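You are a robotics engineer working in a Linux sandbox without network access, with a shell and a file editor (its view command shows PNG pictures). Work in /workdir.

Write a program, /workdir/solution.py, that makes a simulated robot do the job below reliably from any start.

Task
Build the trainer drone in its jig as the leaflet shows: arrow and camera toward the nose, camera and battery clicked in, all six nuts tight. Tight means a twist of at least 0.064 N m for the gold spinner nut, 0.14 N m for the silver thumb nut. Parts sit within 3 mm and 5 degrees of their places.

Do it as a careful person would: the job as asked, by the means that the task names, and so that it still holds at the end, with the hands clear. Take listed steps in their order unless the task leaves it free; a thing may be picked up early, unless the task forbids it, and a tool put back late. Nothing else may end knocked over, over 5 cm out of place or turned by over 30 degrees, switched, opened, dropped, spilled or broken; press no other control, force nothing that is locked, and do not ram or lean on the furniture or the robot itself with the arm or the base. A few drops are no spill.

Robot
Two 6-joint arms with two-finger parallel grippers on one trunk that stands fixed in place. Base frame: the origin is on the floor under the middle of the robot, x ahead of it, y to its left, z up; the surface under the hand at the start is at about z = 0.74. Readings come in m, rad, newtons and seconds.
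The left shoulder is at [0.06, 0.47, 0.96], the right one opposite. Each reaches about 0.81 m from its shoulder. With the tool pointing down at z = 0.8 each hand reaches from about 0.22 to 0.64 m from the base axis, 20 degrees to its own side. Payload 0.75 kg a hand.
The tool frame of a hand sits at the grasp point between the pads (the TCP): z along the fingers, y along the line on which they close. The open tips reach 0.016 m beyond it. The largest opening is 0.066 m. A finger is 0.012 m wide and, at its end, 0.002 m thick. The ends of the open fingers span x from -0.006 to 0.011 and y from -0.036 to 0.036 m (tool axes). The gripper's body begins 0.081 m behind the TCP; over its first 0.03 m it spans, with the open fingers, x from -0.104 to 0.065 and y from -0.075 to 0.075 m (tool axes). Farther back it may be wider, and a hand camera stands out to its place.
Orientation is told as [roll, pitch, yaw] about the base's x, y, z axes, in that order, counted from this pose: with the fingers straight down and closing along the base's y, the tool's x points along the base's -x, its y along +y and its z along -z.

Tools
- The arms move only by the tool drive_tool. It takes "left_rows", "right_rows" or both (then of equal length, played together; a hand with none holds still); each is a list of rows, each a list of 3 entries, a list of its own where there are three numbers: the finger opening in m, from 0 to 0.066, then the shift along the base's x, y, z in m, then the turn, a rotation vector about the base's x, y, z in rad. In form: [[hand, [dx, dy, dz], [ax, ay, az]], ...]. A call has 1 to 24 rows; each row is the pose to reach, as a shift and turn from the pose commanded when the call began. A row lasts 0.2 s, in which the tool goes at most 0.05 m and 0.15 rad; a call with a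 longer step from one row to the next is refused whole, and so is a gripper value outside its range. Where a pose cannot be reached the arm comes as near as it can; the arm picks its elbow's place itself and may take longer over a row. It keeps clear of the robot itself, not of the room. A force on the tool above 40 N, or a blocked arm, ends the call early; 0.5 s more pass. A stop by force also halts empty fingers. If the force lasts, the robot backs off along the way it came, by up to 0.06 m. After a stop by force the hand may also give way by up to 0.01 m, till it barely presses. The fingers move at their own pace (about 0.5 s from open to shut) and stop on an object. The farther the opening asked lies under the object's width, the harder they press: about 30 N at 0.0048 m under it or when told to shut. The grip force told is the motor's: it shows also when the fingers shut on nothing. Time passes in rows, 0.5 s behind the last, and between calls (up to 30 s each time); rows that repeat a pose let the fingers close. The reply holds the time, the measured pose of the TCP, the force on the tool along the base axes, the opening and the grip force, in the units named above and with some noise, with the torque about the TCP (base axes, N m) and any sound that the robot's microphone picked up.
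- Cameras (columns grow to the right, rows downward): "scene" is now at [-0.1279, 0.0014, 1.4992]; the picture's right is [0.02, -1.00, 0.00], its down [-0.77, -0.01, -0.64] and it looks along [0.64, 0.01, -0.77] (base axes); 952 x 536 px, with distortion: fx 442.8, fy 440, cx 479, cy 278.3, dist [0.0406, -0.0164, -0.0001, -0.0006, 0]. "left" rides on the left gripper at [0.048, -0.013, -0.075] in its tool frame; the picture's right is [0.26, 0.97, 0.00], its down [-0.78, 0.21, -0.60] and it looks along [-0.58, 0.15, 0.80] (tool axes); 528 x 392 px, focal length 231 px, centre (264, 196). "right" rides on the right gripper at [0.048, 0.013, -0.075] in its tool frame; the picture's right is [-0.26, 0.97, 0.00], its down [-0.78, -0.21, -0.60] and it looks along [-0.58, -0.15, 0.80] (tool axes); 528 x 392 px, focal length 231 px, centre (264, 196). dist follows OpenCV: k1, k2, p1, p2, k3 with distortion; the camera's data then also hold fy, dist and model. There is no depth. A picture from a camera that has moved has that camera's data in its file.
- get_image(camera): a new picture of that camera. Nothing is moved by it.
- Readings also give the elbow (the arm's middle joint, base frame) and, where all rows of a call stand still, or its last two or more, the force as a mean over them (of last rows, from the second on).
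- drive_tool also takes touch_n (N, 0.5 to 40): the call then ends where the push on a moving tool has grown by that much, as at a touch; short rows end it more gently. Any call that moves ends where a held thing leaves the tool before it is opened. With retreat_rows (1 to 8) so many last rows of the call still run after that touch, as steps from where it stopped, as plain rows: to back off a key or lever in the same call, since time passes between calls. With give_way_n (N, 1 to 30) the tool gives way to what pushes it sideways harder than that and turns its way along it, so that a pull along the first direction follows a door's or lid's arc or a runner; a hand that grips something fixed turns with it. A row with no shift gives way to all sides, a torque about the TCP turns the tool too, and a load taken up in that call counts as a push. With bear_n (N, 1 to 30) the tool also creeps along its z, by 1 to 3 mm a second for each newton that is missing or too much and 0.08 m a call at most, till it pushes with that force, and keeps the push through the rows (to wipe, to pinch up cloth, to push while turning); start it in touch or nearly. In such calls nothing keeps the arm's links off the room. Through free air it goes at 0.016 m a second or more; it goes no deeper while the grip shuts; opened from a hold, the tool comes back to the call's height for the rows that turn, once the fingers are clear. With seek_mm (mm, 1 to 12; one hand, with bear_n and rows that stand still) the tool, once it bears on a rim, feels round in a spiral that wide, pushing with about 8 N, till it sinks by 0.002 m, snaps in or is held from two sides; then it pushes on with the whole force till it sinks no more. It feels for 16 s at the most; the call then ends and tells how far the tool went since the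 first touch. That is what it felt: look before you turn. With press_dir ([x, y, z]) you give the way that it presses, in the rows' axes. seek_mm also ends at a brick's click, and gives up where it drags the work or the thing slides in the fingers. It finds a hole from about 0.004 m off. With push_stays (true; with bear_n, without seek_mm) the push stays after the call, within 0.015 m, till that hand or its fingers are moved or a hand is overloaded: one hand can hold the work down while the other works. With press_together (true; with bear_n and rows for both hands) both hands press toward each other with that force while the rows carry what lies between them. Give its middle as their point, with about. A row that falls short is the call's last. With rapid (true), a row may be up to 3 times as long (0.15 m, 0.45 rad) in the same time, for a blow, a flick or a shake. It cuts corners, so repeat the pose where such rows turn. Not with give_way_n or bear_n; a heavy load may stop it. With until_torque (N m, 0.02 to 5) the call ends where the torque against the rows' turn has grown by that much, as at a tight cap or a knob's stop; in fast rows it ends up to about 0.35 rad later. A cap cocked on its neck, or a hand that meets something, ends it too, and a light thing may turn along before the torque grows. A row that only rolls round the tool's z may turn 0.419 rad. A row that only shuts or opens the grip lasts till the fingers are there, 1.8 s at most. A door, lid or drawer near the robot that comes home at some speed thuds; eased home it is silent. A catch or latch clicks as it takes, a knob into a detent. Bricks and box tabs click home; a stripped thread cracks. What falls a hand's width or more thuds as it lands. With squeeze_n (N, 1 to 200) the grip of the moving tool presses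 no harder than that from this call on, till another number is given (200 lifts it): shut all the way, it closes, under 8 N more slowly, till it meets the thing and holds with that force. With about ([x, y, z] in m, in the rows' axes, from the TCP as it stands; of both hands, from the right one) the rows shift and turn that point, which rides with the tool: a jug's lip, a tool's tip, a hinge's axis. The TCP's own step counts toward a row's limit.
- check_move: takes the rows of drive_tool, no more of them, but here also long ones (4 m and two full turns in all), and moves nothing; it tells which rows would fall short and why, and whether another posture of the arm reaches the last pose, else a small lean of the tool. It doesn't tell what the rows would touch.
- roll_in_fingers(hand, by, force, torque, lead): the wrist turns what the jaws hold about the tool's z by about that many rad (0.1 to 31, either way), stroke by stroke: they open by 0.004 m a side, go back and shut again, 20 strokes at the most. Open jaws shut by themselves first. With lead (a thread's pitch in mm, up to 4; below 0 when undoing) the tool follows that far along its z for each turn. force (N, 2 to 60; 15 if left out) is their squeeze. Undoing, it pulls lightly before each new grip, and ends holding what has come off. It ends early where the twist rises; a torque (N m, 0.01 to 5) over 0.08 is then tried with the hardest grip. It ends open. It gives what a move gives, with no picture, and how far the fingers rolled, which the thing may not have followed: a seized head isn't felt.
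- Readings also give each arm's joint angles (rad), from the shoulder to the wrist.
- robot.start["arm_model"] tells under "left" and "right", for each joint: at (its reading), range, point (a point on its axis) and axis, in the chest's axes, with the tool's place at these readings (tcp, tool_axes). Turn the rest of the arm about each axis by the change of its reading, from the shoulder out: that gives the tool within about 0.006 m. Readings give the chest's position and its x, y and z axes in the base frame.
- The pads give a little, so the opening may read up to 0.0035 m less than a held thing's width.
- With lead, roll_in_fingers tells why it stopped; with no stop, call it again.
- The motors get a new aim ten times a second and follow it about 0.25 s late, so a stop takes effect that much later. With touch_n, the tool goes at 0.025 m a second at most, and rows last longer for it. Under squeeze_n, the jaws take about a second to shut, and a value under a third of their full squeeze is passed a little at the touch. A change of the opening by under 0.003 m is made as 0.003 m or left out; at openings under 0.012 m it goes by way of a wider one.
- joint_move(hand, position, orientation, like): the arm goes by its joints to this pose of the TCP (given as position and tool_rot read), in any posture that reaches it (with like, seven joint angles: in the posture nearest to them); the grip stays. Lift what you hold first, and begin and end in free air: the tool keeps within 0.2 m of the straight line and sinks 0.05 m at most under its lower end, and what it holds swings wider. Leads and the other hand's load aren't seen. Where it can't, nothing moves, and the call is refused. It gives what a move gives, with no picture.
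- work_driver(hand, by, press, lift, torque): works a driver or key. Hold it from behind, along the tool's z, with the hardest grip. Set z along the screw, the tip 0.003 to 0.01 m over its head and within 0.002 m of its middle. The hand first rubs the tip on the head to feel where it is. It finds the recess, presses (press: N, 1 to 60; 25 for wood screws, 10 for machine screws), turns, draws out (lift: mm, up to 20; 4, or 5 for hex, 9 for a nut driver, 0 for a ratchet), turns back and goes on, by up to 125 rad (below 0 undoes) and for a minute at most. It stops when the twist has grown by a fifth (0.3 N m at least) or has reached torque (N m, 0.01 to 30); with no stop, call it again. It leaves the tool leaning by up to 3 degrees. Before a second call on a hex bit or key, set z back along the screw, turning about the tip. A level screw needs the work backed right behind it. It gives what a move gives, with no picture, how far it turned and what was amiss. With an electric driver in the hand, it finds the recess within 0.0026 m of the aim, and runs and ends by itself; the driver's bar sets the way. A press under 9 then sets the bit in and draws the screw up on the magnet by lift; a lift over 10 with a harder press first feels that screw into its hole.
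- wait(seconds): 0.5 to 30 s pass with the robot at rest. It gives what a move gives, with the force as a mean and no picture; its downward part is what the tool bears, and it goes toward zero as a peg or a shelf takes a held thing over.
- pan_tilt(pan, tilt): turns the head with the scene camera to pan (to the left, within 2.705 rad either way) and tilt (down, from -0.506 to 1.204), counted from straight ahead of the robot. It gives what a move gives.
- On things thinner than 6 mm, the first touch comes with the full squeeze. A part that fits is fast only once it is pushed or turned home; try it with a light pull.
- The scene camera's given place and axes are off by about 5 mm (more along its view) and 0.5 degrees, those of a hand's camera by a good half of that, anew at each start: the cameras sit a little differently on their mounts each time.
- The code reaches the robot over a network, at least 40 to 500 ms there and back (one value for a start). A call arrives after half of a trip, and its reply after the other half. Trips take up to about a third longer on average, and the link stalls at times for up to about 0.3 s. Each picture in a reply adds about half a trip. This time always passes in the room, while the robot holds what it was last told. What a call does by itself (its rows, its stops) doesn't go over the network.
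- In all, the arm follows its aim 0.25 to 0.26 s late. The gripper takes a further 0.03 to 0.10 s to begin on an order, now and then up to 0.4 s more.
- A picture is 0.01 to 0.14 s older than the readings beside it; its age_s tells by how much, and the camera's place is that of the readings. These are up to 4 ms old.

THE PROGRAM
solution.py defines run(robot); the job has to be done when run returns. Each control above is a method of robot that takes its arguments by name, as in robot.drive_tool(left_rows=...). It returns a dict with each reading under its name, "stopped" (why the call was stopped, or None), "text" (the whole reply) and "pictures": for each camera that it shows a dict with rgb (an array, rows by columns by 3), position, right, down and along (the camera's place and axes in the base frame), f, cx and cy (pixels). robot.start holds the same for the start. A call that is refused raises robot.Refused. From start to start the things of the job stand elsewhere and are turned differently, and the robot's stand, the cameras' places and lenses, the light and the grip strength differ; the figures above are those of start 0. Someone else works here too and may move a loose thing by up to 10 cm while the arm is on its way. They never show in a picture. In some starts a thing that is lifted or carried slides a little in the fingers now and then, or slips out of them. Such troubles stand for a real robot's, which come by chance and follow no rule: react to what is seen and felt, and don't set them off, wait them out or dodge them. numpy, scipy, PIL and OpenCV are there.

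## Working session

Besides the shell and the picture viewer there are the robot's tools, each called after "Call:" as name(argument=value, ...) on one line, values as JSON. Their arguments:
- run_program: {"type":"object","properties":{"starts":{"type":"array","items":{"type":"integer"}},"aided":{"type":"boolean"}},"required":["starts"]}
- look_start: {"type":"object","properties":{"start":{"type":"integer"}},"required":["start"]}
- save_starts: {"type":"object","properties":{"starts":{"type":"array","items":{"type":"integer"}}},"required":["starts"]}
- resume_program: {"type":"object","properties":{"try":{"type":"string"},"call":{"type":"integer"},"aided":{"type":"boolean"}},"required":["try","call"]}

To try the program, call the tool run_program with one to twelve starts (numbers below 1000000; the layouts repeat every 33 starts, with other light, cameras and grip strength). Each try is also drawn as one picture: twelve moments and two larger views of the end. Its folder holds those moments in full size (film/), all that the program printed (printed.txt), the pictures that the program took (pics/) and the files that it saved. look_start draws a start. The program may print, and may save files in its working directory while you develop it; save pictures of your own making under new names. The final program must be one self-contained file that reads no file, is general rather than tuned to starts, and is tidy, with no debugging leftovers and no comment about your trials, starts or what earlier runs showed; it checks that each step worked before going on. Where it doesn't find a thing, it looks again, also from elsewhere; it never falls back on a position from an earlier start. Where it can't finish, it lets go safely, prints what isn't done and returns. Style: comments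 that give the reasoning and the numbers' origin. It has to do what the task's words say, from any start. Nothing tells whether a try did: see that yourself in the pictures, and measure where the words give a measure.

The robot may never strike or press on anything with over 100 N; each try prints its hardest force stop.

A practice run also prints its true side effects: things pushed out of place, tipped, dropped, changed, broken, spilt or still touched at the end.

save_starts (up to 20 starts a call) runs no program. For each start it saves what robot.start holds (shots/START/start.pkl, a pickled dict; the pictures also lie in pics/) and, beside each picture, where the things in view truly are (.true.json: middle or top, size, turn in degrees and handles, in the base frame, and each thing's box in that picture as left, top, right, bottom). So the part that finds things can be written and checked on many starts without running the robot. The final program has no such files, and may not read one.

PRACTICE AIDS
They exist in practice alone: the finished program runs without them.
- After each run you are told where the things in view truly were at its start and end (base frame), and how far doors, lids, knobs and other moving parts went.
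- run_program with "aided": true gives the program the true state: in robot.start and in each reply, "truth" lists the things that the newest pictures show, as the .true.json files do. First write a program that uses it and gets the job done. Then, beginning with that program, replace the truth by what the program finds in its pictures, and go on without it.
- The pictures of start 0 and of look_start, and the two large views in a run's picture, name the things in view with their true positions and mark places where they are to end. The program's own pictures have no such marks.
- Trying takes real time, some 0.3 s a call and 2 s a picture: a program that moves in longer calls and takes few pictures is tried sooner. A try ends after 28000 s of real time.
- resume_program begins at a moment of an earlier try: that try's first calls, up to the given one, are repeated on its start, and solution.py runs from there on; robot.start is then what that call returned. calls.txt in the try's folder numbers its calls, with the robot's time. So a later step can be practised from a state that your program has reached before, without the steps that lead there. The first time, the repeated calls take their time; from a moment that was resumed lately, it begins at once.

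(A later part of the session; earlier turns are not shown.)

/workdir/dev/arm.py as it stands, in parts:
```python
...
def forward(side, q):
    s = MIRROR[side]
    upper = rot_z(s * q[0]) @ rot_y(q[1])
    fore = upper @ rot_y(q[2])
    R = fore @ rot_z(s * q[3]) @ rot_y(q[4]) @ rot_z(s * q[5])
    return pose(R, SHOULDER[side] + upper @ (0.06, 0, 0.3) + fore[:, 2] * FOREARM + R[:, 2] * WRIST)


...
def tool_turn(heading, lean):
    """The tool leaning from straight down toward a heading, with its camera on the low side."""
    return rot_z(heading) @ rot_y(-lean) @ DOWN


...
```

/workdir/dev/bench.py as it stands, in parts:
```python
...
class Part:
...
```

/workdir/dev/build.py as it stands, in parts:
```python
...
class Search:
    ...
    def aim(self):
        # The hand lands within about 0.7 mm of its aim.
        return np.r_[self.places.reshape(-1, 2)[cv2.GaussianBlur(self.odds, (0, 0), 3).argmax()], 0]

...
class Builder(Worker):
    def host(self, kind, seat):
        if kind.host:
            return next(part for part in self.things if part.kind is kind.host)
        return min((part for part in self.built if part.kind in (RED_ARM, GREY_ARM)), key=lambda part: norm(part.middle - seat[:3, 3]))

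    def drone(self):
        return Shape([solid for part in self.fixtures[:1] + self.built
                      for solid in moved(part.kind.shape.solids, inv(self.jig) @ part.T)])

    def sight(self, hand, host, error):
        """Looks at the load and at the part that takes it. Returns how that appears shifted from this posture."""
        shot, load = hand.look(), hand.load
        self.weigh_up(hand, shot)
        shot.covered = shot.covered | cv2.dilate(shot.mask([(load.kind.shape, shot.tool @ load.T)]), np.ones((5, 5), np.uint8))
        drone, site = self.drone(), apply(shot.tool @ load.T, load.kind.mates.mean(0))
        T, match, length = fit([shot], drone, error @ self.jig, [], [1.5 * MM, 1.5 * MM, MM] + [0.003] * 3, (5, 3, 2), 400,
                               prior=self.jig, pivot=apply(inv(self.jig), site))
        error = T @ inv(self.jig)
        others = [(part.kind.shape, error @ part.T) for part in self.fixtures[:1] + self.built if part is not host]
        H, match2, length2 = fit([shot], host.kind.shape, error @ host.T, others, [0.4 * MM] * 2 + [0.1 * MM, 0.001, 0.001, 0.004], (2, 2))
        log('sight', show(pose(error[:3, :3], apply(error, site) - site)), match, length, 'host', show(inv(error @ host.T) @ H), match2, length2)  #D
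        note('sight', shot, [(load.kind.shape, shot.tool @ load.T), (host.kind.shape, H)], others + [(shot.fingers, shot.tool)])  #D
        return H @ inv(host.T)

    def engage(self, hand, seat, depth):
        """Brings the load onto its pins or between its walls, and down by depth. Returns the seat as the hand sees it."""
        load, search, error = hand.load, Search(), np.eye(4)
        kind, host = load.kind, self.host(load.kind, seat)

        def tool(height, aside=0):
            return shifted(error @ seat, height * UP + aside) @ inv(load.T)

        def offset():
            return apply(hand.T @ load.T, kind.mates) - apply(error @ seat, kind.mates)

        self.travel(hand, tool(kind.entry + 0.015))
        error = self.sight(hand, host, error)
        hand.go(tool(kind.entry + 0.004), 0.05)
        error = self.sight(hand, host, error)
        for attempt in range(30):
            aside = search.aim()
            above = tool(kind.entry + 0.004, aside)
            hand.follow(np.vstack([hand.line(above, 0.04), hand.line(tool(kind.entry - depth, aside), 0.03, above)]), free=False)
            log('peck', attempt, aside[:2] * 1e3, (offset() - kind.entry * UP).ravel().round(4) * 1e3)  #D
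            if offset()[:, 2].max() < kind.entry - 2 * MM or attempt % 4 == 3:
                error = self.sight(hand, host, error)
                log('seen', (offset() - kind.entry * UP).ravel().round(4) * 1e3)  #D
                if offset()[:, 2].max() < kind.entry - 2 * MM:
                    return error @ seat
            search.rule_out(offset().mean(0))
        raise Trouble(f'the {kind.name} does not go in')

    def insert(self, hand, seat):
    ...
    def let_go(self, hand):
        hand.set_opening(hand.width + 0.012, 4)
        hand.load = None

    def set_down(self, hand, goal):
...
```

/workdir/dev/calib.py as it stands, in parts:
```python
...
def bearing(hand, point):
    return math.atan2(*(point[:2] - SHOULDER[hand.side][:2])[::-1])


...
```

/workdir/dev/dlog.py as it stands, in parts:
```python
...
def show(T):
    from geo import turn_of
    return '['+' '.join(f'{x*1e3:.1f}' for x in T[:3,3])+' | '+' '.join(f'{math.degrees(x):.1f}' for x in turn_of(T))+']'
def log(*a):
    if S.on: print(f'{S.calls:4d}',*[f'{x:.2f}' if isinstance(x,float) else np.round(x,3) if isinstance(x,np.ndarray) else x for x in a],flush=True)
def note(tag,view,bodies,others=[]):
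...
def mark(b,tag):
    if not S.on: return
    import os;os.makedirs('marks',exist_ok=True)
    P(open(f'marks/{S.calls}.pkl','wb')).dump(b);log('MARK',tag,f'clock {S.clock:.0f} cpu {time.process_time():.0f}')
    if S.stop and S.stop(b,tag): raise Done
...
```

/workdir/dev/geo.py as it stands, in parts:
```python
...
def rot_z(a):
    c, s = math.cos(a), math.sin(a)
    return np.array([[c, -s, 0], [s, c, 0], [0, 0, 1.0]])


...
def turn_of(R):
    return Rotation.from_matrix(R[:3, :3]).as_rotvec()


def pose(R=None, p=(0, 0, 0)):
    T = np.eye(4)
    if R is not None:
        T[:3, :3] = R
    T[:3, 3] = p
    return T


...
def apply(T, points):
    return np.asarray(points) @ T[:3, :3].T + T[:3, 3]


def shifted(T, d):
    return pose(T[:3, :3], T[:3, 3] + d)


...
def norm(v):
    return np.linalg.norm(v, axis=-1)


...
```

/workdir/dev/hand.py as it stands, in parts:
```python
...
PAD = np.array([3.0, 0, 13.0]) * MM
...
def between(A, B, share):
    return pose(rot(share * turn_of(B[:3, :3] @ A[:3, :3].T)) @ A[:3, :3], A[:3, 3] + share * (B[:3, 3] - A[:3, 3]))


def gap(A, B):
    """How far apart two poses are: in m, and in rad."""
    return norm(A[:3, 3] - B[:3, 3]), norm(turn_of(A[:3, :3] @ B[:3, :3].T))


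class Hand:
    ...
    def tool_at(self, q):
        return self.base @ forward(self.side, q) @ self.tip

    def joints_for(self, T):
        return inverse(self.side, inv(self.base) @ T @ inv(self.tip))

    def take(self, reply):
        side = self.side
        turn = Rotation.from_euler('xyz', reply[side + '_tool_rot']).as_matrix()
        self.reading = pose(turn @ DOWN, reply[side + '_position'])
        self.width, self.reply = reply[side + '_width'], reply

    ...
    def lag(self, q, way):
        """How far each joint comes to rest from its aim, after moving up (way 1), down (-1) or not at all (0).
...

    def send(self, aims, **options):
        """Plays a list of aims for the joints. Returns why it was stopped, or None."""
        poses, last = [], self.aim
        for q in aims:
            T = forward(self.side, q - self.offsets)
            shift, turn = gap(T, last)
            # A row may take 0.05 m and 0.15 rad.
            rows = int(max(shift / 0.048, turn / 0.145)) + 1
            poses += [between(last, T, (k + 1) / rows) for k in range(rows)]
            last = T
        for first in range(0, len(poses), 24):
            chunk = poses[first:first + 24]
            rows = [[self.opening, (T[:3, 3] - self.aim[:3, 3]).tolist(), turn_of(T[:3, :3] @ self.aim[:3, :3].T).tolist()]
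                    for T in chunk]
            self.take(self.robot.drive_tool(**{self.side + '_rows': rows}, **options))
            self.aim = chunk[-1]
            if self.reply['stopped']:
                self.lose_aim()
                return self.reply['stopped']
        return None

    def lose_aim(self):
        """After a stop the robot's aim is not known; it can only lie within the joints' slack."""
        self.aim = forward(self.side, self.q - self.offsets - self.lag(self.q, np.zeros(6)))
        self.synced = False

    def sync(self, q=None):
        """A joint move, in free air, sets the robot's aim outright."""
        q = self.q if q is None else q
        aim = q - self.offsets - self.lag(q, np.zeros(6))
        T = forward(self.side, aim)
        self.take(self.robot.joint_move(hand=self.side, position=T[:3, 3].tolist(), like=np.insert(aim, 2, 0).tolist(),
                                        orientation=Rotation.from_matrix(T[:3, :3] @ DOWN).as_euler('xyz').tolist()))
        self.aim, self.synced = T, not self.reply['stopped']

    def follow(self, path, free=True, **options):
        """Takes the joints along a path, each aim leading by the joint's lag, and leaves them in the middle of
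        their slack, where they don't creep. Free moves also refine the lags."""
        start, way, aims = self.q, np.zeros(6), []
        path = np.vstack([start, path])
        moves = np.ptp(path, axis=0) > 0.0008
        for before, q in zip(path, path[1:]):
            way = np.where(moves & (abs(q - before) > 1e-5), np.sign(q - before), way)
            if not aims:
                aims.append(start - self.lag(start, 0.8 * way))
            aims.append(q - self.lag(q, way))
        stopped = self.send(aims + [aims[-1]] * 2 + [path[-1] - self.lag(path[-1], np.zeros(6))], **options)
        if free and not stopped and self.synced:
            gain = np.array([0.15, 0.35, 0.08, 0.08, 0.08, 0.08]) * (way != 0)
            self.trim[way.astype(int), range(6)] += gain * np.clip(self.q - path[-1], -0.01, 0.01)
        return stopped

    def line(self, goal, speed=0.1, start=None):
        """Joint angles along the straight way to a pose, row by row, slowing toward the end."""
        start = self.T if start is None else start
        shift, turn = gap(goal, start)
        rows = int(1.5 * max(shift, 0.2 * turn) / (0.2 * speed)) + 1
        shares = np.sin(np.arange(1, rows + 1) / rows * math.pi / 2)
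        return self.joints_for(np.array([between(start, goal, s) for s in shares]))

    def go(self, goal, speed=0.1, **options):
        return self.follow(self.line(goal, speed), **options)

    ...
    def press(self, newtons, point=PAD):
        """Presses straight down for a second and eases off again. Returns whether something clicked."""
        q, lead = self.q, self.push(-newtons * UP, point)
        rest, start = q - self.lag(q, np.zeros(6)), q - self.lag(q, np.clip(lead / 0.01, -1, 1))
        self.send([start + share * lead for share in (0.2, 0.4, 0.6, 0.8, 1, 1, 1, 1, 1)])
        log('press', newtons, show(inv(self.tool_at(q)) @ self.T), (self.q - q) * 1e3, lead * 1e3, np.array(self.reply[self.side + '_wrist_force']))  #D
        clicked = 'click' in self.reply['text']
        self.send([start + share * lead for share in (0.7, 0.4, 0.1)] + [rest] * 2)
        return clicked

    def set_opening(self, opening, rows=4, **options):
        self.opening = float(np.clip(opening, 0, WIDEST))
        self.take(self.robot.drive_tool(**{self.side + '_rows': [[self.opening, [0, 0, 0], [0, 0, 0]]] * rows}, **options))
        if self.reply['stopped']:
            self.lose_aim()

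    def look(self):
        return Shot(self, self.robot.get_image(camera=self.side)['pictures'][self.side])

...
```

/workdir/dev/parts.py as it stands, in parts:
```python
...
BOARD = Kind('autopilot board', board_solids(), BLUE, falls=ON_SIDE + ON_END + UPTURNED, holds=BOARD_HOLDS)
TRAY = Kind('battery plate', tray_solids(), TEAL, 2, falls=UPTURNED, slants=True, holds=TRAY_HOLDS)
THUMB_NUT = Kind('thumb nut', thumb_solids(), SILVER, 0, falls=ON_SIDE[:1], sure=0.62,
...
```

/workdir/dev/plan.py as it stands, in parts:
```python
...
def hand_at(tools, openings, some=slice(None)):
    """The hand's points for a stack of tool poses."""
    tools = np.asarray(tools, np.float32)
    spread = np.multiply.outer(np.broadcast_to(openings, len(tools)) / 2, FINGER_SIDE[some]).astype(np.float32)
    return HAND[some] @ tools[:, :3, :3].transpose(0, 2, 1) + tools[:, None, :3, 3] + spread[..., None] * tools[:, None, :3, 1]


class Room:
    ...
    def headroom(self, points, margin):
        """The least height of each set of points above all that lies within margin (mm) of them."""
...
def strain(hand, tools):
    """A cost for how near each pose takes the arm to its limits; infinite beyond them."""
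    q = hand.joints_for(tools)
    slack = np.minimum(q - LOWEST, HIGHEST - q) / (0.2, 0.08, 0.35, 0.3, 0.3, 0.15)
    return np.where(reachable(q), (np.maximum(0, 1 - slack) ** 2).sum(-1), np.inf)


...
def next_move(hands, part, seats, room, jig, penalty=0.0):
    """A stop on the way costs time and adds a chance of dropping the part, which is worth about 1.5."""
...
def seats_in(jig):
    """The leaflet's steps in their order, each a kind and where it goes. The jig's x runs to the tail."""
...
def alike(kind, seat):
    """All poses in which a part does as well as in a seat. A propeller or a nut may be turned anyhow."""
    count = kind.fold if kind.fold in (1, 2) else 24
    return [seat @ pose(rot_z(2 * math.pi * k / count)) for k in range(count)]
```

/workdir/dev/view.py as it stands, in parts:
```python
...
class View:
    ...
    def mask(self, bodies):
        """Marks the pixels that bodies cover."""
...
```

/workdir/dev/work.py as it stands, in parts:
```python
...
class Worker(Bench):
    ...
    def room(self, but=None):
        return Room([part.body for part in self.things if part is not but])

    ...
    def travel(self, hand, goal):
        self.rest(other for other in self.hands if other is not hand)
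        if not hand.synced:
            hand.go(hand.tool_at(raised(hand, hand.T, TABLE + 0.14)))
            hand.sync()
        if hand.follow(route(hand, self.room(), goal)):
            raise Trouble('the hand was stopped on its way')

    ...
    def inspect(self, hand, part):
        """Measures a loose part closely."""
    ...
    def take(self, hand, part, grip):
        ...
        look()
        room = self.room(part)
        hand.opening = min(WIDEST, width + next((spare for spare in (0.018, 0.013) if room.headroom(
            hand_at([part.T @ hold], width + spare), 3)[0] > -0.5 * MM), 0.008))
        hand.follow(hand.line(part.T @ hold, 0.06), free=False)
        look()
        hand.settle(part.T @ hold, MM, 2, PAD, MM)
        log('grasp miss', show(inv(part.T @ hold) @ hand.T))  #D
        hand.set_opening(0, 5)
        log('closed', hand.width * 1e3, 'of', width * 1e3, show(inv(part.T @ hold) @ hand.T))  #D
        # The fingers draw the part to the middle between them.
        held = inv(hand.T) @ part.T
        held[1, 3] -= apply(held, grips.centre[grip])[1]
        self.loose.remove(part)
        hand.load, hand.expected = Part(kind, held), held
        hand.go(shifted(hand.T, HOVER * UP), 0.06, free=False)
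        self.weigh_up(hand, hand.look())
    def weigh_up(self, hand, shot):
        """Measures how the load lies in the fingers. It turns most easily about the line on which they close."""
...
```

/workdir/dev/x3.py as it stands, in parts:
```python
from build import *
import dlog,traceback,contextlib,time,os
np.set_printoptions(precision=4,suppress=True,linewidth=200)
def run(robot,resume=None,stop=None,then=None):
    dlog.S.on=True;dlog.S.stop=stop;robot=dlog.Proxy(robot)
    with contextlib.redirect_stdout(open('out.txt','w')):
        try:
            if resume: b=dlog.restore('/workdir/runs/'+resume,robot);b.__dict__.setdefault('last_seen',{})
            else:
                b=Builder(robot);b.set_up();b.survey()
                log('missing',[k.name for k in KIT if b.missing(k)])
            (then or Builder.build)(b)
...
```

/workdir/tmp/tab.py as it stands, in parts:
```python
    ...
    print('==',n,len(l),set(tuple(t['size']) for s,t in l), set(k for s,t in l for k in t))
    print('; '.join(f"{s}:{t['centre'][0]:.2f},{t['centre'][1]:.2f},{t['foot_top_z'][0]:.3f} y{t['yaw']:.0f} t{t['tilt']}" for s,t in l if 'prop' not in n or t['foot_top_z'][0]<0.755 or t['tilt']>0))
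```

```bash
cd /workdir/dev; python - <<'E'
s=open('hand.py').read()
a=s.index("    def send(self");b=s.index("    def lose_aim")
s=s[:a]+'''    def send(self, steps, **options):
        """Plays a list of steps, each an aim for the joints or an opening. Returns why it was stopped, or None."""
        todo, last = [], self.aim
        for step in steps:
            T = last
            if np.isscalar(step):
                self.opening = float(np.clip(step, 0, WIDEST))
            else:
                T = forward(self.side, step - self.offsets)
            shift, turn = gap(T, last)
            # A row may take 0.05 m and 0.15 rad.
            count = int(max(shift / 0.049, turn / 0.148)) + 1
            todo += [(self.opening, between(last, T, (k + 1) / count)) for k in range(count)]
            last = T
        for first in range(0, len(todo), 24):
            chunk = todo[first:first + 24]
            rows = [[opening, (T[:3, 3] - self.aim[:3, 3]).tolist(), turn_of(T[:3, :3] @ self.aim[:3, :3].T).tolist()]
                    for opening, T in chunk]
            self.take(self.robot.drive_tool(**{self.side + '_rows': rows}, **options))
            self.opening, self.aim = chunk[-1]
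            if self.reply['stopped']:
                self.lose_aim()
                return self.reply['stopped']
        return None

'''+s[b:]
a=s.index("    def follow(self");b=s.index("    def line(self")
s=s[:a]+'''    def leads(self, path):
        """Aims that take the joints along a path, each leading by the joint's lag, and the joints' last ways."""
        moves, way, aims = np.ptp(path, axis=0) > 0.0008, np.zeros(6), []
        for before, q in zip(path, path[1:]):
            way = np.where(moves & (abs(q - before) > 1e-5), np.sign(q - before), way)
            if not aims:
                aims.append(before - self.lag(before, 0.8 * way))
            aims.append(q - self.lag(q, way))
        return aims, way

    def idle(self, q):
        """The aim that leaves the joints at q in the middle of their slack, where they don't creep."""
        return q - self.lag(q, np.zeros(6))

    def follow(self, path, free=True, **options):
        """Takes the joints along a path. Free moves also refine the lags."""
        aims, way = self.leads(np.vstack([self.q, path]))
        stopped = self.send(aims + [aims[-1]] * 2 + [self.idle(path[-1])], **options)
        if free and not stopped and self.synced:
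            gain = np.array([0.15, 0.35, 0.08, 0.08, 0.08, 0.08]) * (way != 0)
            self.trim[way.astype(int), range(6)] += gain * np.clip(self.q - path[-1], -0.01, 0.01)
        return stopped

'''+s[b:]
a=s.index("    def set_opening(self");b=s.index("    def look(self")
s=s[:a]+s[b:]
s=s.replace("clicked = 'click' in self.reply['text']","clicked = any(sound in self.heard() for sound in ('snap', 'click'))")
s=s.replace("    def look(self):","""    def heard(self):
        return ' '.join(line for line in self.reply['text'].splitlines() if line.startswith('heard'))

    def look(self):""")
s=s.replace("forward(self.side, self.q - self.offsets - self.lag(self.q, np.zeros(6)))","forward(self.side, self.idle(self.q) - self.offsets)")
s=s.replace("aim = q - self.offsets - self.lag(q, np.zeros(6))","aim = self.idle(q) - self.offsets")
s=s.replace("rest, start = q - self.lag(q, np.zeros(6)), q","rest, start = self.idle(q), q")
open('hand.py','w').write(s)
s=open('work.py').read()
s=s.replace("hand.set_opening(0, 5)","hand.send([0.0] * 4, squeeze_n=200)")
open('work.py','w').write(s)
s=open('build.py').read()
s=s.replace("hand.set_opening(hand.width + 0.012, 4)","hand.send([hand.width + 0.012] * 3)")
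a=s.index("    def sight(self");b=s.index("    def engage(self")
s=s[:a]+'''    def locate(self, shot, host, site, error):
        """How the drone, and above all one part of it, appears shifted round a site from the hand's present posture."""
        T, match, length = fit([shot], self.drone(), error @ self.jig, [], [1.5 * MM, 1.5 * MM, MM] + [0.003] * 3, (5, 3, 2), 400,
                               prior=self.jig, pivot=apply(inv(self.jig), site))
        error = T @ inv(self.jig)
        others = [(part.kind.shape, error @ part.T) for part in self.fixtures[:1] + self.built if part is not host]
        H, match2, length2 = fit([shot], host.kind.shape, error @ host.T, others, [0.4 * MM] * 2 + [0.1 * MM, 0.001, 0.001, 0.004], (2, 2))
        log('sight', show(pose(error[:3, :3], apply(error, site) - site)), match, length, 'host', show(inv(error @ host.T) @ H), match2, length2)  #D
        load = shot.hand.load  #D
        note('sight', shot, ([(load.kind.shape, shot.tool @ load.T)] if load else []) + [(host.kind.shape, H)], others + [(shot.fingers, shot.tool)])  #D
        return H @ inv(host.T)

    def sight(self, hand, host, error):
        """Looks at the load and at the part that takes it."""
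        shot, load = hand.look(), hand.load
        self.weigh_up(hand, shot)
        shot.covered = shot.covered | cv2.dilate(shot.mask([(load.kind.shape, shot.tool @ load.T)]), np.ones((5, 5), np.uint8))
        return self.locate(shot, host, apply(shot.tool @ load.T, load.kind.mates.mean(0)), error)

'''+s[b:]
open('build.py','w').write(s)
E
cat > screw.py <<'E'
from build import *
#--
PITCH = 0.8 * MM
# For each kind of nut: how high above its underside the fingertips stay (mm), and its width.
NUTS = {THUMB_NUT: (7.5, 19.6 * MM), SPINNER: (3.0, 13.8 * MM)}


def longest_stroke(hands, room, kind, seat):
    """The hand, and its poses round a seated nut, for the longest clockwise sweep at one lean."""
    low, width = NUTS[kind]
    best = -np.inf, None, None
    for hand in hands:
        headings = bearing(hand, seat[:3, 3]) + np.radians(np.arange(268, -269, -4))
        turns = np.array([pose(rot_z(heading), seat[:3, 3]) for heading in headings])
        for lean in np.radians(np.arange(-44, 61, 4)):
            R, drop = tool_turn(0, lean), 3 * math.cos(lean) + 5 * abs(math.sin(lean))
            tools = turns @ pose(R, (low + drop) * MM * UP - R @ PAD)
            q, ok = hand.joints_for(tools), strain(hand, tools) < 1.0
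            for opening in (width, width + 7 * MM):
                ok[ok] = room.headroom(hand_at(tools[ok], opening), 1) > 0
            run = 0
            for i in range(1, len(tools)):
                run = run + 1 if ok[i] and ok[i - 1] and abs(q[i] - q[i - 1]).max() < 0.25 else 0
                worth = math.log(run) - 0.5 * abs(lean) if run else -np.inf
                if worth > best[0]:
                    best = worth, hand, tools[i - run:i + 1]
    return best[1:]
E
cat > x5.py <<'E'
from screw import *
import dlog
def T(name,seat):
    t=[t for t in dlog.S.truth if name in t['name'] and norm(np.array(t['centre'][:2])-seat[:2,3])<.06]
    return t and (t[0]['foot_top_z'],t[0]['yaw'],t[0]['tilt'])
class Job:
    def __init__(s,b,nut,seat):
        s.b,s.nut,s.seat=b,nut,seat
        s.hand,tools=longest_stroke(b.hands,b.room(nut),nut.kind,seat)
        s.sweep=math.radians(4*(len(tools)-1));log('stroke',s.hand.side,math.degrees(s.sweep),math.degrees(math.acos(-tools[0][2,2])))
        s.tools=tools[np.unique(np.r_[np.arange(0,len(tools),2),len(tools)-1])];s.error=np.eye(4)
        s.open=NUTS[nut.kind][1]+.007;s.hand.opening=s.open+.004
        b.travel(s.hand,shifted(s.tools[0],(s.height+.02)*UP));s.look()
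        s.hand.follow(s.hand.line(s.hand.tool_at(s.path()[0]),.05),free=False)
    @property
    def height(s): return s.nut.T[2,3]-s.seat[2,3]
    def path(s): return s.hand.joints_for(s.error@pose(None,s.height*UP)@s.tools)
    def look(s):
        b,nut=s.b,s.nut;shot=s.hand.look()
        s.error=b.locate(shot,b.host(nut.kind,s.seat),nut.middle,s.error)
        others=[(p.kind.shape,s.error@p.T) for p in b.fixtures[:1]+b.built if p is not nut]
        N,m,l=fit([shot],nut.kind.shape,s.error@nut.T,others,[.3*MM,.3*MM,2*MM,.003,.003,.001],(5,3,2))
        note('nut',shot,[(nut.kind.shape,N)],others)
        h0=s.height;nut.T=shifted(s.seat,(inv(s.error@s.seat)@N)[2,3]*UP)
        log('nut',h0*1e3,'->',s.height*1e3,show(inv(s.error@s.seat)@N),m,l,T('nut',s.seat),T('battery plate',s.seat))
    def stroke(s,squeeze,**o):
        hand=s.hand;q=s.path();ahead,back=hand.leads(q)[0],hand.leads(q[::-1])[0]
        st=hand.send([0.0]+ahead+[ahead[-1],s.open]+back+[back[-1],hand.idle(q[0])],squeeze_n=squeeze,**o)
        s.nut.T=shifted(s.nut.T,-min(max(s.height,0),PITCH*s.sweep/2/math.pi*.85)*UP)
        log('  stroke',squeeze,apply(hand.T,PAD)*1e3-apply(hand.tool_at(q[0]),PAD)*1e3,hand.width*1e3,f'clock {dlog.S.clock:.0f}')
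        return st
    def down(s,leave,squeeze=10):
        for k in range(12):
            s.look()
            if s.height<leave+.2*MM: break
            for i in range(math.ceil(min(s.height-leave,1.6*MM)/PITCH*2*math.pi/s.sweep)): s.stroke(squeeze)
    def leave(s):
        s.hand.go(shifted(s.hand.T,.04*UP))
def put(b,hand,seat):
    load=hand.load;seen=b.engage(hand,seat,.009);hand.go(shifted(seen,.002*UP)@inv(load.T),.04,free=False);log('down',show(inv(seen)@hand.T@load.T))
    return drop(b,hand,seat)
def drop(b,hand,seat):
    kind=hand.load.kind;b.let_go(hand);hand.go(shifted(hand.T,.04*UP));nut=Part(kind,shifted(seat,.0055*UP));b.built.append(nut);return nut
def fetch(b,kind,seat):
    while True:
        part=min((p for p in b.loose if p.kind is kind),key=lambda p:norm(p.middle-seat[:3,3]))
        move=next_move(b.hands,part,alike(kind,seat),b.room(part),b.jig);b.inspect(move.hand,part)
        move=next_move(b.hands,part,alike(kind,seat),b.room(part),b.jig);log('move',kind.name,move.hand.side,move.cost,move.final)
        b.take(move.hand,part,move.grip);b.move=move;mark(b,'held')
        if move.final: return put(b,move.hand,move.goal)
        b.set_down(move.hand,move.goal)
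def first(b):
    S=seats_in(b.jig);nut=drop(b,b.move.hand,S[9][1])
    j=Job(b,nut,S[9][1]);j.down(.0012);j.leave();mark(b,'rear')
    nut=fetch(b,THUMB_NUT,S[10][1]);mark(b,'front on')
    j=Job(b,nut,S[10][1]);j.down(.0006);j.leave();mark(b,'front')
E
cat > ../solution.py <<'E'
import sys;sys.path.insert(0,'/workdir/dev')
import x3,x5
def run(robot): x3.run(robot,'014_start0/marks/418.pkl',then=x5.first)
E
python -c "import x5,x3"
```

```text
(no output)
```

Call:
resume_program(try="014_start0", call=418, aided=true)

```text
start 0: the program ran to its end; ended at 1291 s after 104 calls; force stops 1, the hardest at 40 N; side effects: none; picture: runs/018_start0/film.png
truly, at the start (base frame, m): bottom plate middle [0.665, -0.165, 0.767], turned -176.0 degrees; red motor arm middle [0.364, -0.246, 0.76], turned -1.0 degrees; red motor arm middle [0.363, -0.144, 0.76], turned 82.0 degrees; grey motor arm middle [0.422, -0.346, 0.76], turned 76.0 degrees; grey motor arm middle [0.367, -0.516, 0.76], turned 72.0 degrees; clamp plate middle [0.533, -0.26, 0.765], turned -58.0 degrees; autopilot board middle [0.345, -0.029, 0.748], turned -146.0 degrees; battery plate middle [0.642, -0.459, 0.751], turned -84.0 degrees; white propeller middle [0.454, 0.327, 0.764], turned 0.0 degrees; blue propeller middle [0.586, 0.329, 0.764], turned 0.0 degrees; white propeller middle [0.454, 0.191, 0.764], turned 0.0 degrees; blue propeller middle [0.573, 0.205, 0.75], turned 6.0 degrees; yellow camera middle [0.354, 0.054, 0.751], turned 157.0 degrees; silver thumb nut middle [0.408, 0.092, 0.746], turned 147.0 degrees; silver thumb nut middle [0.523, 0.429, 0.746], turned -35.0 degrees; trainer battery middle [0.323, -0.381, 0.756], turned 45.0 degrees
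truly, at the end (base frame, m): bottom plate middle [0.575, 0.056, 0.792], turned 176.0 degrees; red motor arm middle [0.523, 0.098, 0.775], turned 133.0 degrees; red motor arm middle [0.633, 0.092, 0.786], turned 41.0 degrees; grey motor arm middle [0.623, -0.013, 0.799], turned -51.0 degrees; grey motor arm middle [0.517, -0.006, 0.789], turned -137.0 degrees; clamp plate middle [0.574, 0.044, 0.793], turned 176.0 degrees; autopilot board middle [0.574, 0.043, 0.789], turned 177.0 degrees; battery plate middle [0.572, 0.047, 0.813], turned 176.0 degrees; white propeller middle [0.454, 0.327, 0.764], turned 0.0 degrees; blue propeller middle [0.586, 0.329, 0.764], turned 0.0 degrees; white propeller middle [0.454, 0.191, 0.764], turned 0.0 degrees; blue propeller middle [0.573, 0.205, 0.75], turned 6.0 degrees; yellow camera middle [0.581, 0.12, 0.774], turned 177.0 degrees; silver thumb nut middle [0.453, -0.05, 0.77], turned -106.0 degrees; trainer battery middle [0.323, -0.381, 0.756], turned 45.0 degrees; gold spinner nut middle [0.356, 0.126, 0.747], turned 30.0 degrees
```

```bash
cd /workdir; grep -v "  settle" runs/018_start0/out.txt | cut -c1-170
```

```text
 420 stroke right 112.00 32.00
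 423 sight [0.1 0.2 0.3 | -0.0 0.3 -0.3] 0.53 4011.35 host [-0.5 -0.1 -0.1 | 0.0 -0.0 -0.0] 0.54 119.85
 423 nut 5.50 -> 5.09 [0.4 0.2 5.1 | -0.1 0.0 -0.0] 0.74 183.41 ([0.811, 0.824], 131.0, 0) ([0.803, 0.813], -90.0, 0)
 425 sight [-0.1 -0.1 0.7 | -0.1 0.3 -0.2] 0.52 4206.62 host [-0.6 0.1 -0.1 | -0.0 0.0 -0.1] 0.55 249.54
 425 nut 5.09 -> 4.84 [0.2 0.4 4.8 | -0.1 0.0 -0.0] 0.74 187.44 ([0.811, 0.824], 131.0, 0) ([0.803, 0.813], -90.0, 0)
 427   stroke 10 [0.579 0.088 4.853] 27.20 clock 946
 428 STOP drive_tool stopped in row 4 (right hand): the held thing left the tool; the commanded pose is now the measured one
 428   stroke 10 [ 2.757 -2.071  5.492] 0.00 clock 949
 430   stroke 10 [-2.039  1.612 -7.065] 26.90 clock 958
 432   stroke 10 [-1.439  1.381 -2.59 ] 26.30 clock 972
 434   stroke 10 [-1.008  1.239 -4.452] 26.00 clock 980
 436   stroke 10 [-0.59   0.594 -4.014] 26.30 clock 990
 438   stroke 10 [-0.812  0.962 -1.009] 26.30 clock 999
 439 sight [-0.3 -0.6 0.5 | 0.2 0.1 -0.3] 0.47 4074.05 host [-0.5 0.5 -0.0 | 0.0 0.0 -0.1] 0.45 172.37
 439 nut 3.36 -> 3.63 [0.4 0.3 3.6 | -0.2 -0.0 -0.0] 0.77 187.17 ([0.809, 0.822], -37.0, 0) ([0.803, 0.813], -90.0, 0)
 441   stroke 10 [-1.77   1.293 -3.379] 26.30 clock 1009
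 443   stroke 10 [-0.818  1.666 -3.766] 26.30 clock 1018
 445   stroke 10 [-1.161  1.222 -0.835] 26.30 clock 1027
 447   stroke 10 [-0.831  2.016 -3.144] 26.60 clock 1036
 449   stroke 10 [ 2.438 -1.978 -4.31 ] 26.90 clock 1046
 450 STOP drive_tool stopped in row 9 (right hand): the arm was blocked (hand on something outside); the commanded pose is now the measured one
 450   stroke 10 [-1.788 -7.56  -3.429] 16.20 clock 1049
 451 STOP drive_tool stopped in row 6 (right hand): the held thing left the tool; the commanded pose is now the measured one
 451   stroke 10 [4.897 2.791 6.142] 0.00 clock 1051
 452 sight [-0.2 0.1 0.1 | 0.1 0.3 0.2] 0.54 3633.95 host [0.3 -0.2 -0.0 | -0.0 -0.0 0.0] 0.27 82.86
 452 nut 2.15 -> 3.22 [-0.8 0.5 3.2 | -0.1 -0.0 -0.0] 0.70 144.12 ([0.808, 0.821], 170.0, 0) ([0.803, 0.813], -90.0, 0)
 454   stroke 10 [-2.711  1.776 -4.703] 27.20 clock 1060
 456   stroke 10 [-1.192  1.828 -2.975] 26.30 clock 1074
 458   stroke 10 [ 2.031 -2.874 -6.988] 26.30 clock 1083
 460   stroke 10 [-2.413  3.236 -2.496] 26.30 clock 1092
 462   stroke 10 [-1.154  2.505 -2.482] 26.30 clock 1101
 464   stroke 10 [ 2.074 -3.109 -6.632] 26.00 clock 1110
 465 STOP drive_tool stopped in row 10 (right hand): the arm was blocked (hand on something outside); the commanded pose is now the measured one
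 465   stroke 10 [-2.363 -6.126 -2.593] 17.90 clock 1113
 466 sight [-0.4 0.2 0.6 | -0.1 0.4 0.2] 0.49 4159.04 host [-0.9 -0.1 -0.0 | 0.0 0.0 -0.1] 0.48 30.63
 466 nut 1.74 -> 1.74 [0.9 -0.8 1.7 | 0.1 -0.0 0.0] 0.74 123.33 ([0.807, 0.821], -37.0, 1) ([0.803, 0.814], -90.0, 1)
 468   stroke 10 [ 4.421 -2.422 -4.798] 26.90 clock 1123
 470   stroke 10 [ -2.546  -0.976 -17.637] 26.90 clock 1133
 472   stroke 10 [ -1.427  -1.118 -14.498] 26.30 clock 1143
 473 sight [0.4 0.9 0.4 | 0.1 0.1 -0.0] 0.18 4487.99 host [-0.2 -0.2 -0.0 | -0.0 0.0 -0.1] 0.18 331.16
 473 nut 1.11 -> 0.15 [0.2 -0.0 0.2 | -0.0 -0.0 0.0] 0.29 168.66 ([0.814, 0.831], -111.0, 9) []
 474 MARK rear clock 1146 cpu 2
 475 STOP drive_tool stopped in row 3 (right hand): the force on the tool passed its limit at 40 N (the readings are from after the stop); the commanded pose is now the m
 482 inspect thumb nut [-1.2 0.1 -1.3 | -1.1 1.1 -1.0] 0.75 foot -2.99 tilt 1.83
 482    flat 0.74 foot -2.84
 482 move thumb nut left 1.01 True
 484 refit [0.9 -1.8 -1.4 | -0.0 -0.0 0.0] 0.85 139.75
 486 refit [1.0 -2.1 -1.3 | -0.0 -0.1 0.3] 0.82 349.46
 487 grasp miss [0.3 0.9 -0.3 | -0.1 0.1 -0.4]
 488 closed 18.80 of 19.60 [0.3 1.2 -0.4 | -0.2 0.1 -0.5]
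 490 in hand [-0.9 0.4 -0.5 | -0.1 0.2 -0.8] 0.75 18.80
 490    slid [-0.7 0.4 -0.5 | -0.3 2.7 -1.5] 0.76
 490 MARK held clock 1183 cpu 4
 492 in hand [-0.9 0.4 -0.6 | -0.2 0.2 -0.9] 0.76 18.80
 492 sight [-0.7 -1.1 0.2 | 0.0 0.1 0.1] 0.25 2524.46 host [-0.1 -0.1 0.0 | -0.0 0.0 -0.0] 0.28 111.15
 494 in hand [-0.9 0.4 -0.6 | -0.2 0.2 -0.9] 0.77 18.80
 494 sight [-0.4 -0.9 0.3 | -0.1 0.2 0.0] 0.23 2535.30 host [-0.0 -0.1 -0.0 | -0.0 0.0 -0.1] 0.24 110.61
 495 peck 0 [0. 0.] [-0.6  0.4 -9.3]
 496 in hand [-0.9 0.4 -0.6 | -0.2 0.2 -0.9] 0.77 18.80
 496 sight [-0.9 -1.0 -0.1 | 0.0 0.0 -0.0] 0.20 2756.01 host [-0.0 -0.2 -0.0 | -0.0 -0.0 0.0] 0.22 122.32
 496 seen [-0.1  0.6 -9. ]
 497 down [0.3 -0.2 1.5 | -0.0 -0.1 0.1]
 499 MARK front on clock 1200 cpu 5
 499 stroke right 336.00 0.00
 506 sight [-0.7 -0.3 -0.7 | -0.0 0.1 -0.1] 0.21 3659.60 host [-0.0 -0.4 -0.0 | -0.0 -0.0 0.1] 0.14 197.31
 506 nut 5.50 -> 3.05 [0.1 -0.2 3.0 | 0.0 0.0 -75.0] 0.12 180.81 ([0.764, 0.777], -106.0, 0) []
 508 sight [-0.7 -0.6 -0.7 | 0.1 0.1 -0.1] 0.20 4265.05 host [0.0 0.0 -0.0 | 0.0 -0.0 0.1] 0.11 151.63
 508 nut 3.05 -> 3.64 [0.1 -0.2 3.6 | 0.0 0.0 -0.0] 0.06 217.88 ([0.764, 0.777], -106.0, 0) []
 512   stroke 10 [-0.64  -0.281 -3.869] 26.90 clock 1244
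 516   stroke 10 [-1.592 -0.025 -4.1  ] 26.90 clock 1266
 520   stroke 10 [-1.409  0.145 -4.457] 26.90 clock 1288
 521 sight [-0.6 -0.3 -0.6 | -0.0 0.1 -0.0] 0.19 4362.64 host [-0.0 -0.6 -0.0 | -0.0 -0.0 0.0] 0.22 209.31
 521 nut 1.73 -> -1.61 [0.3 -0.1 -1.6 | 0.0 -0.0 -0.0] 0.11 182.44 ([0.764, 0.777], -106.0, 0) []
 522 MARK front clock 1291 cpu 5
```

```bash
cd /workdir; python tmp/nv.py 018 3 1.0 _nut; for r in 010_start0 010_start5 011_start0 014_start0 016_start0 018_start0; do echo $r $(stat -c %y runs/$r/solution.py | cut -c12-19) $(ls -tr runs/$r/pics | head -1 | xargs -I{} stat -c %y runs/$r/pics/{} | cut -c12-19) $(stat -c %y runs/$r/film.png | cut -c12-19) $(tail -1 runs/$r/calls.txt); done; ls -l --time-style=full-iso runs/018_start0/notes | awk '{print substr($7,1,8), $9}' | sed -n '2~4p'
```

```text
9
010_start0 15:54:07 00:00:00 00:00:00 73 145.6 s get_image
010_start5 15:54:19 00:00:00 00:00:00 73 138.6 s get_image
011_start0 16:24:12 00:00:00 00:00:00 201 446.9 s get_image
014_start0 16:39:13 00:00:00 00:00:00 418 922.3 s get_image
016_start0 16:50:13 00:00:00 00:00:00 747 1571.0 s drive_tool
018_start0 17:13:21 00:00:00 00:00:00 522 1291.0 s drive_tool
17:13:25 0423_0001_sight.pkl
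17:14:33 0439_0005_sight.pkl
17:17:06 0466_0009_sight.pkl
17:17:36 0482_0013_inspect-thumb-nut.pkl
17:17:43 0490_0017_held-thumb-nut.pkl
17:17:47 0494_0021_sight.pkl
17:17:56 0506_0025_nut.pkl
17:18:15 0521_0029_nut.pkl
```

View /workdir/tmp/m.png

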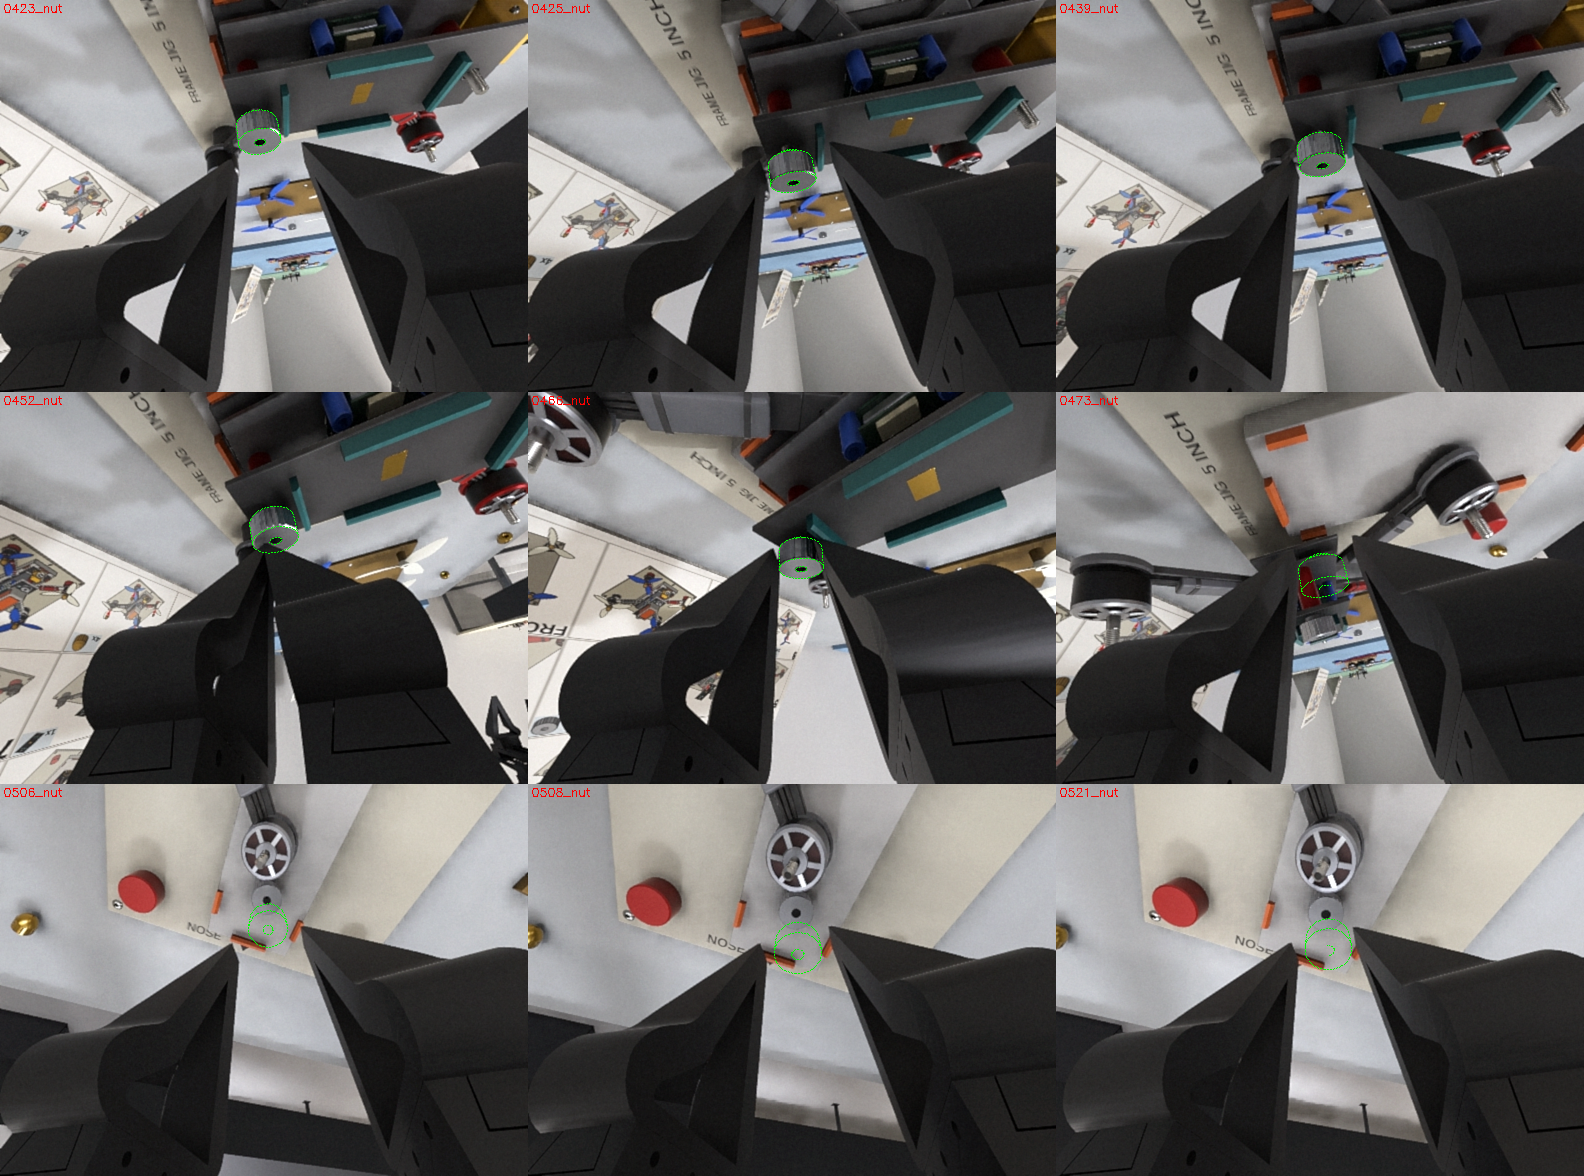

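```bash
cd /workdir/dev; cat >> x5.py <<'E'
def creep(b):
    S=seats_in(b.jig);nut=drop(b,b.move.hand,S[9][1])
    hand,tools=longest_stroke(b.hands,b.room(nut),nut.kind,S[9][1]);tools=pose(None,.06*UP)@tools
    b.travel(hand,tools[6]);q=hand.q;fr=hand.lag(q,np.zeros(6))-hand.lag(q,np.ones(6));log('fr',fr*1e3,'sag',hand.lag(q,np.zeros(6))*1e3,hand.trim*1e3)
    def watch(tag,aim):
        t0=dlog.S.clock;hand.send([aim]);log(tag,f'{dlog.S.clock-t0:.1f}',((hand.q-q)*1e3).round(1))
        for w in (.5,.5,1,2,4,8):
            hand.take(b.robot.wait(seconds=w));log('   ',f'{dlog.S.clock-t0:.1f}',((hand.q-q)*1e3).round(1))
    watch('idle',hand.idle(q));watch('+.8',hand.idle(q)+.8*fr);watch('-.4',hand.idle(q)-.4*fr);watch('+3',hand.idle(q)+3*fr);watch('-3',hand.idle(q)-3*fr)
    Q=hand.joints_for(tools[::2])
    def rep(tag,goal): log(tag,((hand.q-goal)*1e3).round(1),((apply(hand.T,PAD)-apply(hand.tool_at(goal),PAD))*1e3).round(1))
    hand.follow(hand.line(hand.tool_at(Q[0])));rep('start',Q[0])
    for k in (0,1,2,0,1,2):
        for path in (Q,Q[::-1]):
            a,way=hand.leads(path);hand.send(a+[a[-1]]*k+[hand.idle(path[-1])]);rep(f'rep{k} {way[1]}',path[-1])
E
cat > ../solution.py <<'E'
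import sys;sys.path.insert(0,'/workdir/dev')
import x3,x5
def run(robot): x3.run(robot,'014_start0/marks/418.pkl',then=x5.creep)
E
grep -A3 -E "^--- (428|450|465) " ../runs/018_start0/replies.txt | cut -c1-300;  grep -E "stopped|^---|right_position" ../runs/018_start0/replies.txt | sed -n 14,26p | cut -c1-300
```

```text
--- 428 drive_tool {'squeeze_n': 10}
clock: 949.2
left_position: [0.2815, 0.463, 0.994]
left_tool_rot: [-0.045, -0.024, -0.3]
--
--- 450 drive_tool {'squeeze_n': 10}
clock: 1048.9
left_position: [0.2815, 0.463, 0.994]
left_tool_rot: [-0.045, -0.024, -0.3]
--
--- 465 drive_tool {'squeeze_n': 10}
clock: 1113.1
left_position: [0.2815, 0.463, 0.994]
left_tool_rot: [-0.045, -0.024, -0.3]
right_position: [0.5554, -0.0491, 0.8394]
--- 428 drive_tool {'squeeze_n': 10}
right_position: [0.5561, -0.0517, 0.8409]
stopped in row 4 (right hand): the held thing left the tool; the commanded pose is now the measured one
--- 429 drive_tool {'squeeze_n': 10}
right_position: [0.5453, -0.0386, 0.8364]
--- 430 drive_tool {'squeeze_n': 10}
right_position: [0.553, -0.0475, 0.8269]
--- 431 drive_tool {'squeeze_n': 10}
right_position: [0.5456, -0.0396, 0.8353]
--- 432 drive_tool {'squeeze_n': 10}
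right_position: [0.5536, -0.0477, 0.8312]
--- 433 drive_tool {'squeeze_n': 10}
```

Call:
resume_program(try="014_start0", call=418)

```text
start 0: the program ran to its end; ended at 1092 s after 52 calls; force stops 0; side effects: none; picture: runs/019_start0/film.png
truly, at the start (base frame, m): bottom plate middle [0.665, -0.165, 0.767], turned -176.0 degrees; red motor arm middle [0.364, -0.246, 0.76], turned -1.0 degrees; red motor arm middle [0.363, -0.144, 0.76], turned 82.0 degrees; grey motor arm middle [0.422, -0.346, 0.76], turned 76.0 degrees; grey motor arm middle [0.367, -0.516, 0.76], turned 72.0 degrees; clamp plate middle [0.533, -0.26, 0.765], turned -58.0 degrees; autopilot board middle [0.345, -0.029, 0.748], turned -146.0 degrees; battery plate middle [0.642, -0.459, 0.751], turned -84.0 degrees; white propeller middle [0.454, 0.327, 0.764], turned 0.0 degrees; blue propeller middle [0.586, 0.329, 0.764], turned 0.0 degrees; white propeller middle [0.454, 0.191, 0.764], turned 0.0 degrees; blue propeller middle [0.573, 0.205, 0.75], turned 6.0 degrees; yellow camera middle [0.354, 0.054, 0.751], turned 157.0 degrees; silver thumb nut middle [0.408, 0.092, 0.746], turned 147.0 degrees; silver thumb nut middle [0.523, 0.429, 0.746], turned -35.0 degrees; trainer battery middle [0.323, -0.381, 0.756], turned 45.0 degrees
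truly, at the end (base frame, m): bottom plate middle [0.493, -0.05, 0.791], turned -90.0 degrees; red motor arm middle [0.452, -0.103, 0.787], turned -135.0 degrees; red motor arm middle [0.453, 0.005, 0.787], turned 133.0 degrees; grey motor arm middle [0.559, 0.001, 0.787], turned 43.0 degrees; grey motor arm middle [0.557, -0.103, 0.787], turned -45.0 degrees; clamp plate middle [0.505, -0.05, 0.787], turned -90.0 degrees; battery plate middle [0.505, -0.05, 0.808], turned -90.0 degrees; white propeller middle [0.454, 0.327, 0.764], turned 0.0 degrees; blue propeller middle [0.586, 0.329, 0.764], turned 0.0 degrees; white propeller middle [0.454, 0.191, 0.764], turned 0.0 degrees; blue propeller middle [0.573, 0.205, 0.75], turned 6.0 degrees; yellow camera middle [0.426, -0.05, 0.781], turned -90.0 degrees; silver thumb nut middle [0.557, -0.05, 0.817], turned 131.0 degrees; silver thumb nut middle [0.523, 0.429, 0.746], turned -35.0 degrees; trainer battery middle [0.323, -0.381, 0.756], turned 45.0 degrees; gold spinner nut middle [0.356, 0.126, 0.747], turned 30.0 degrees
```

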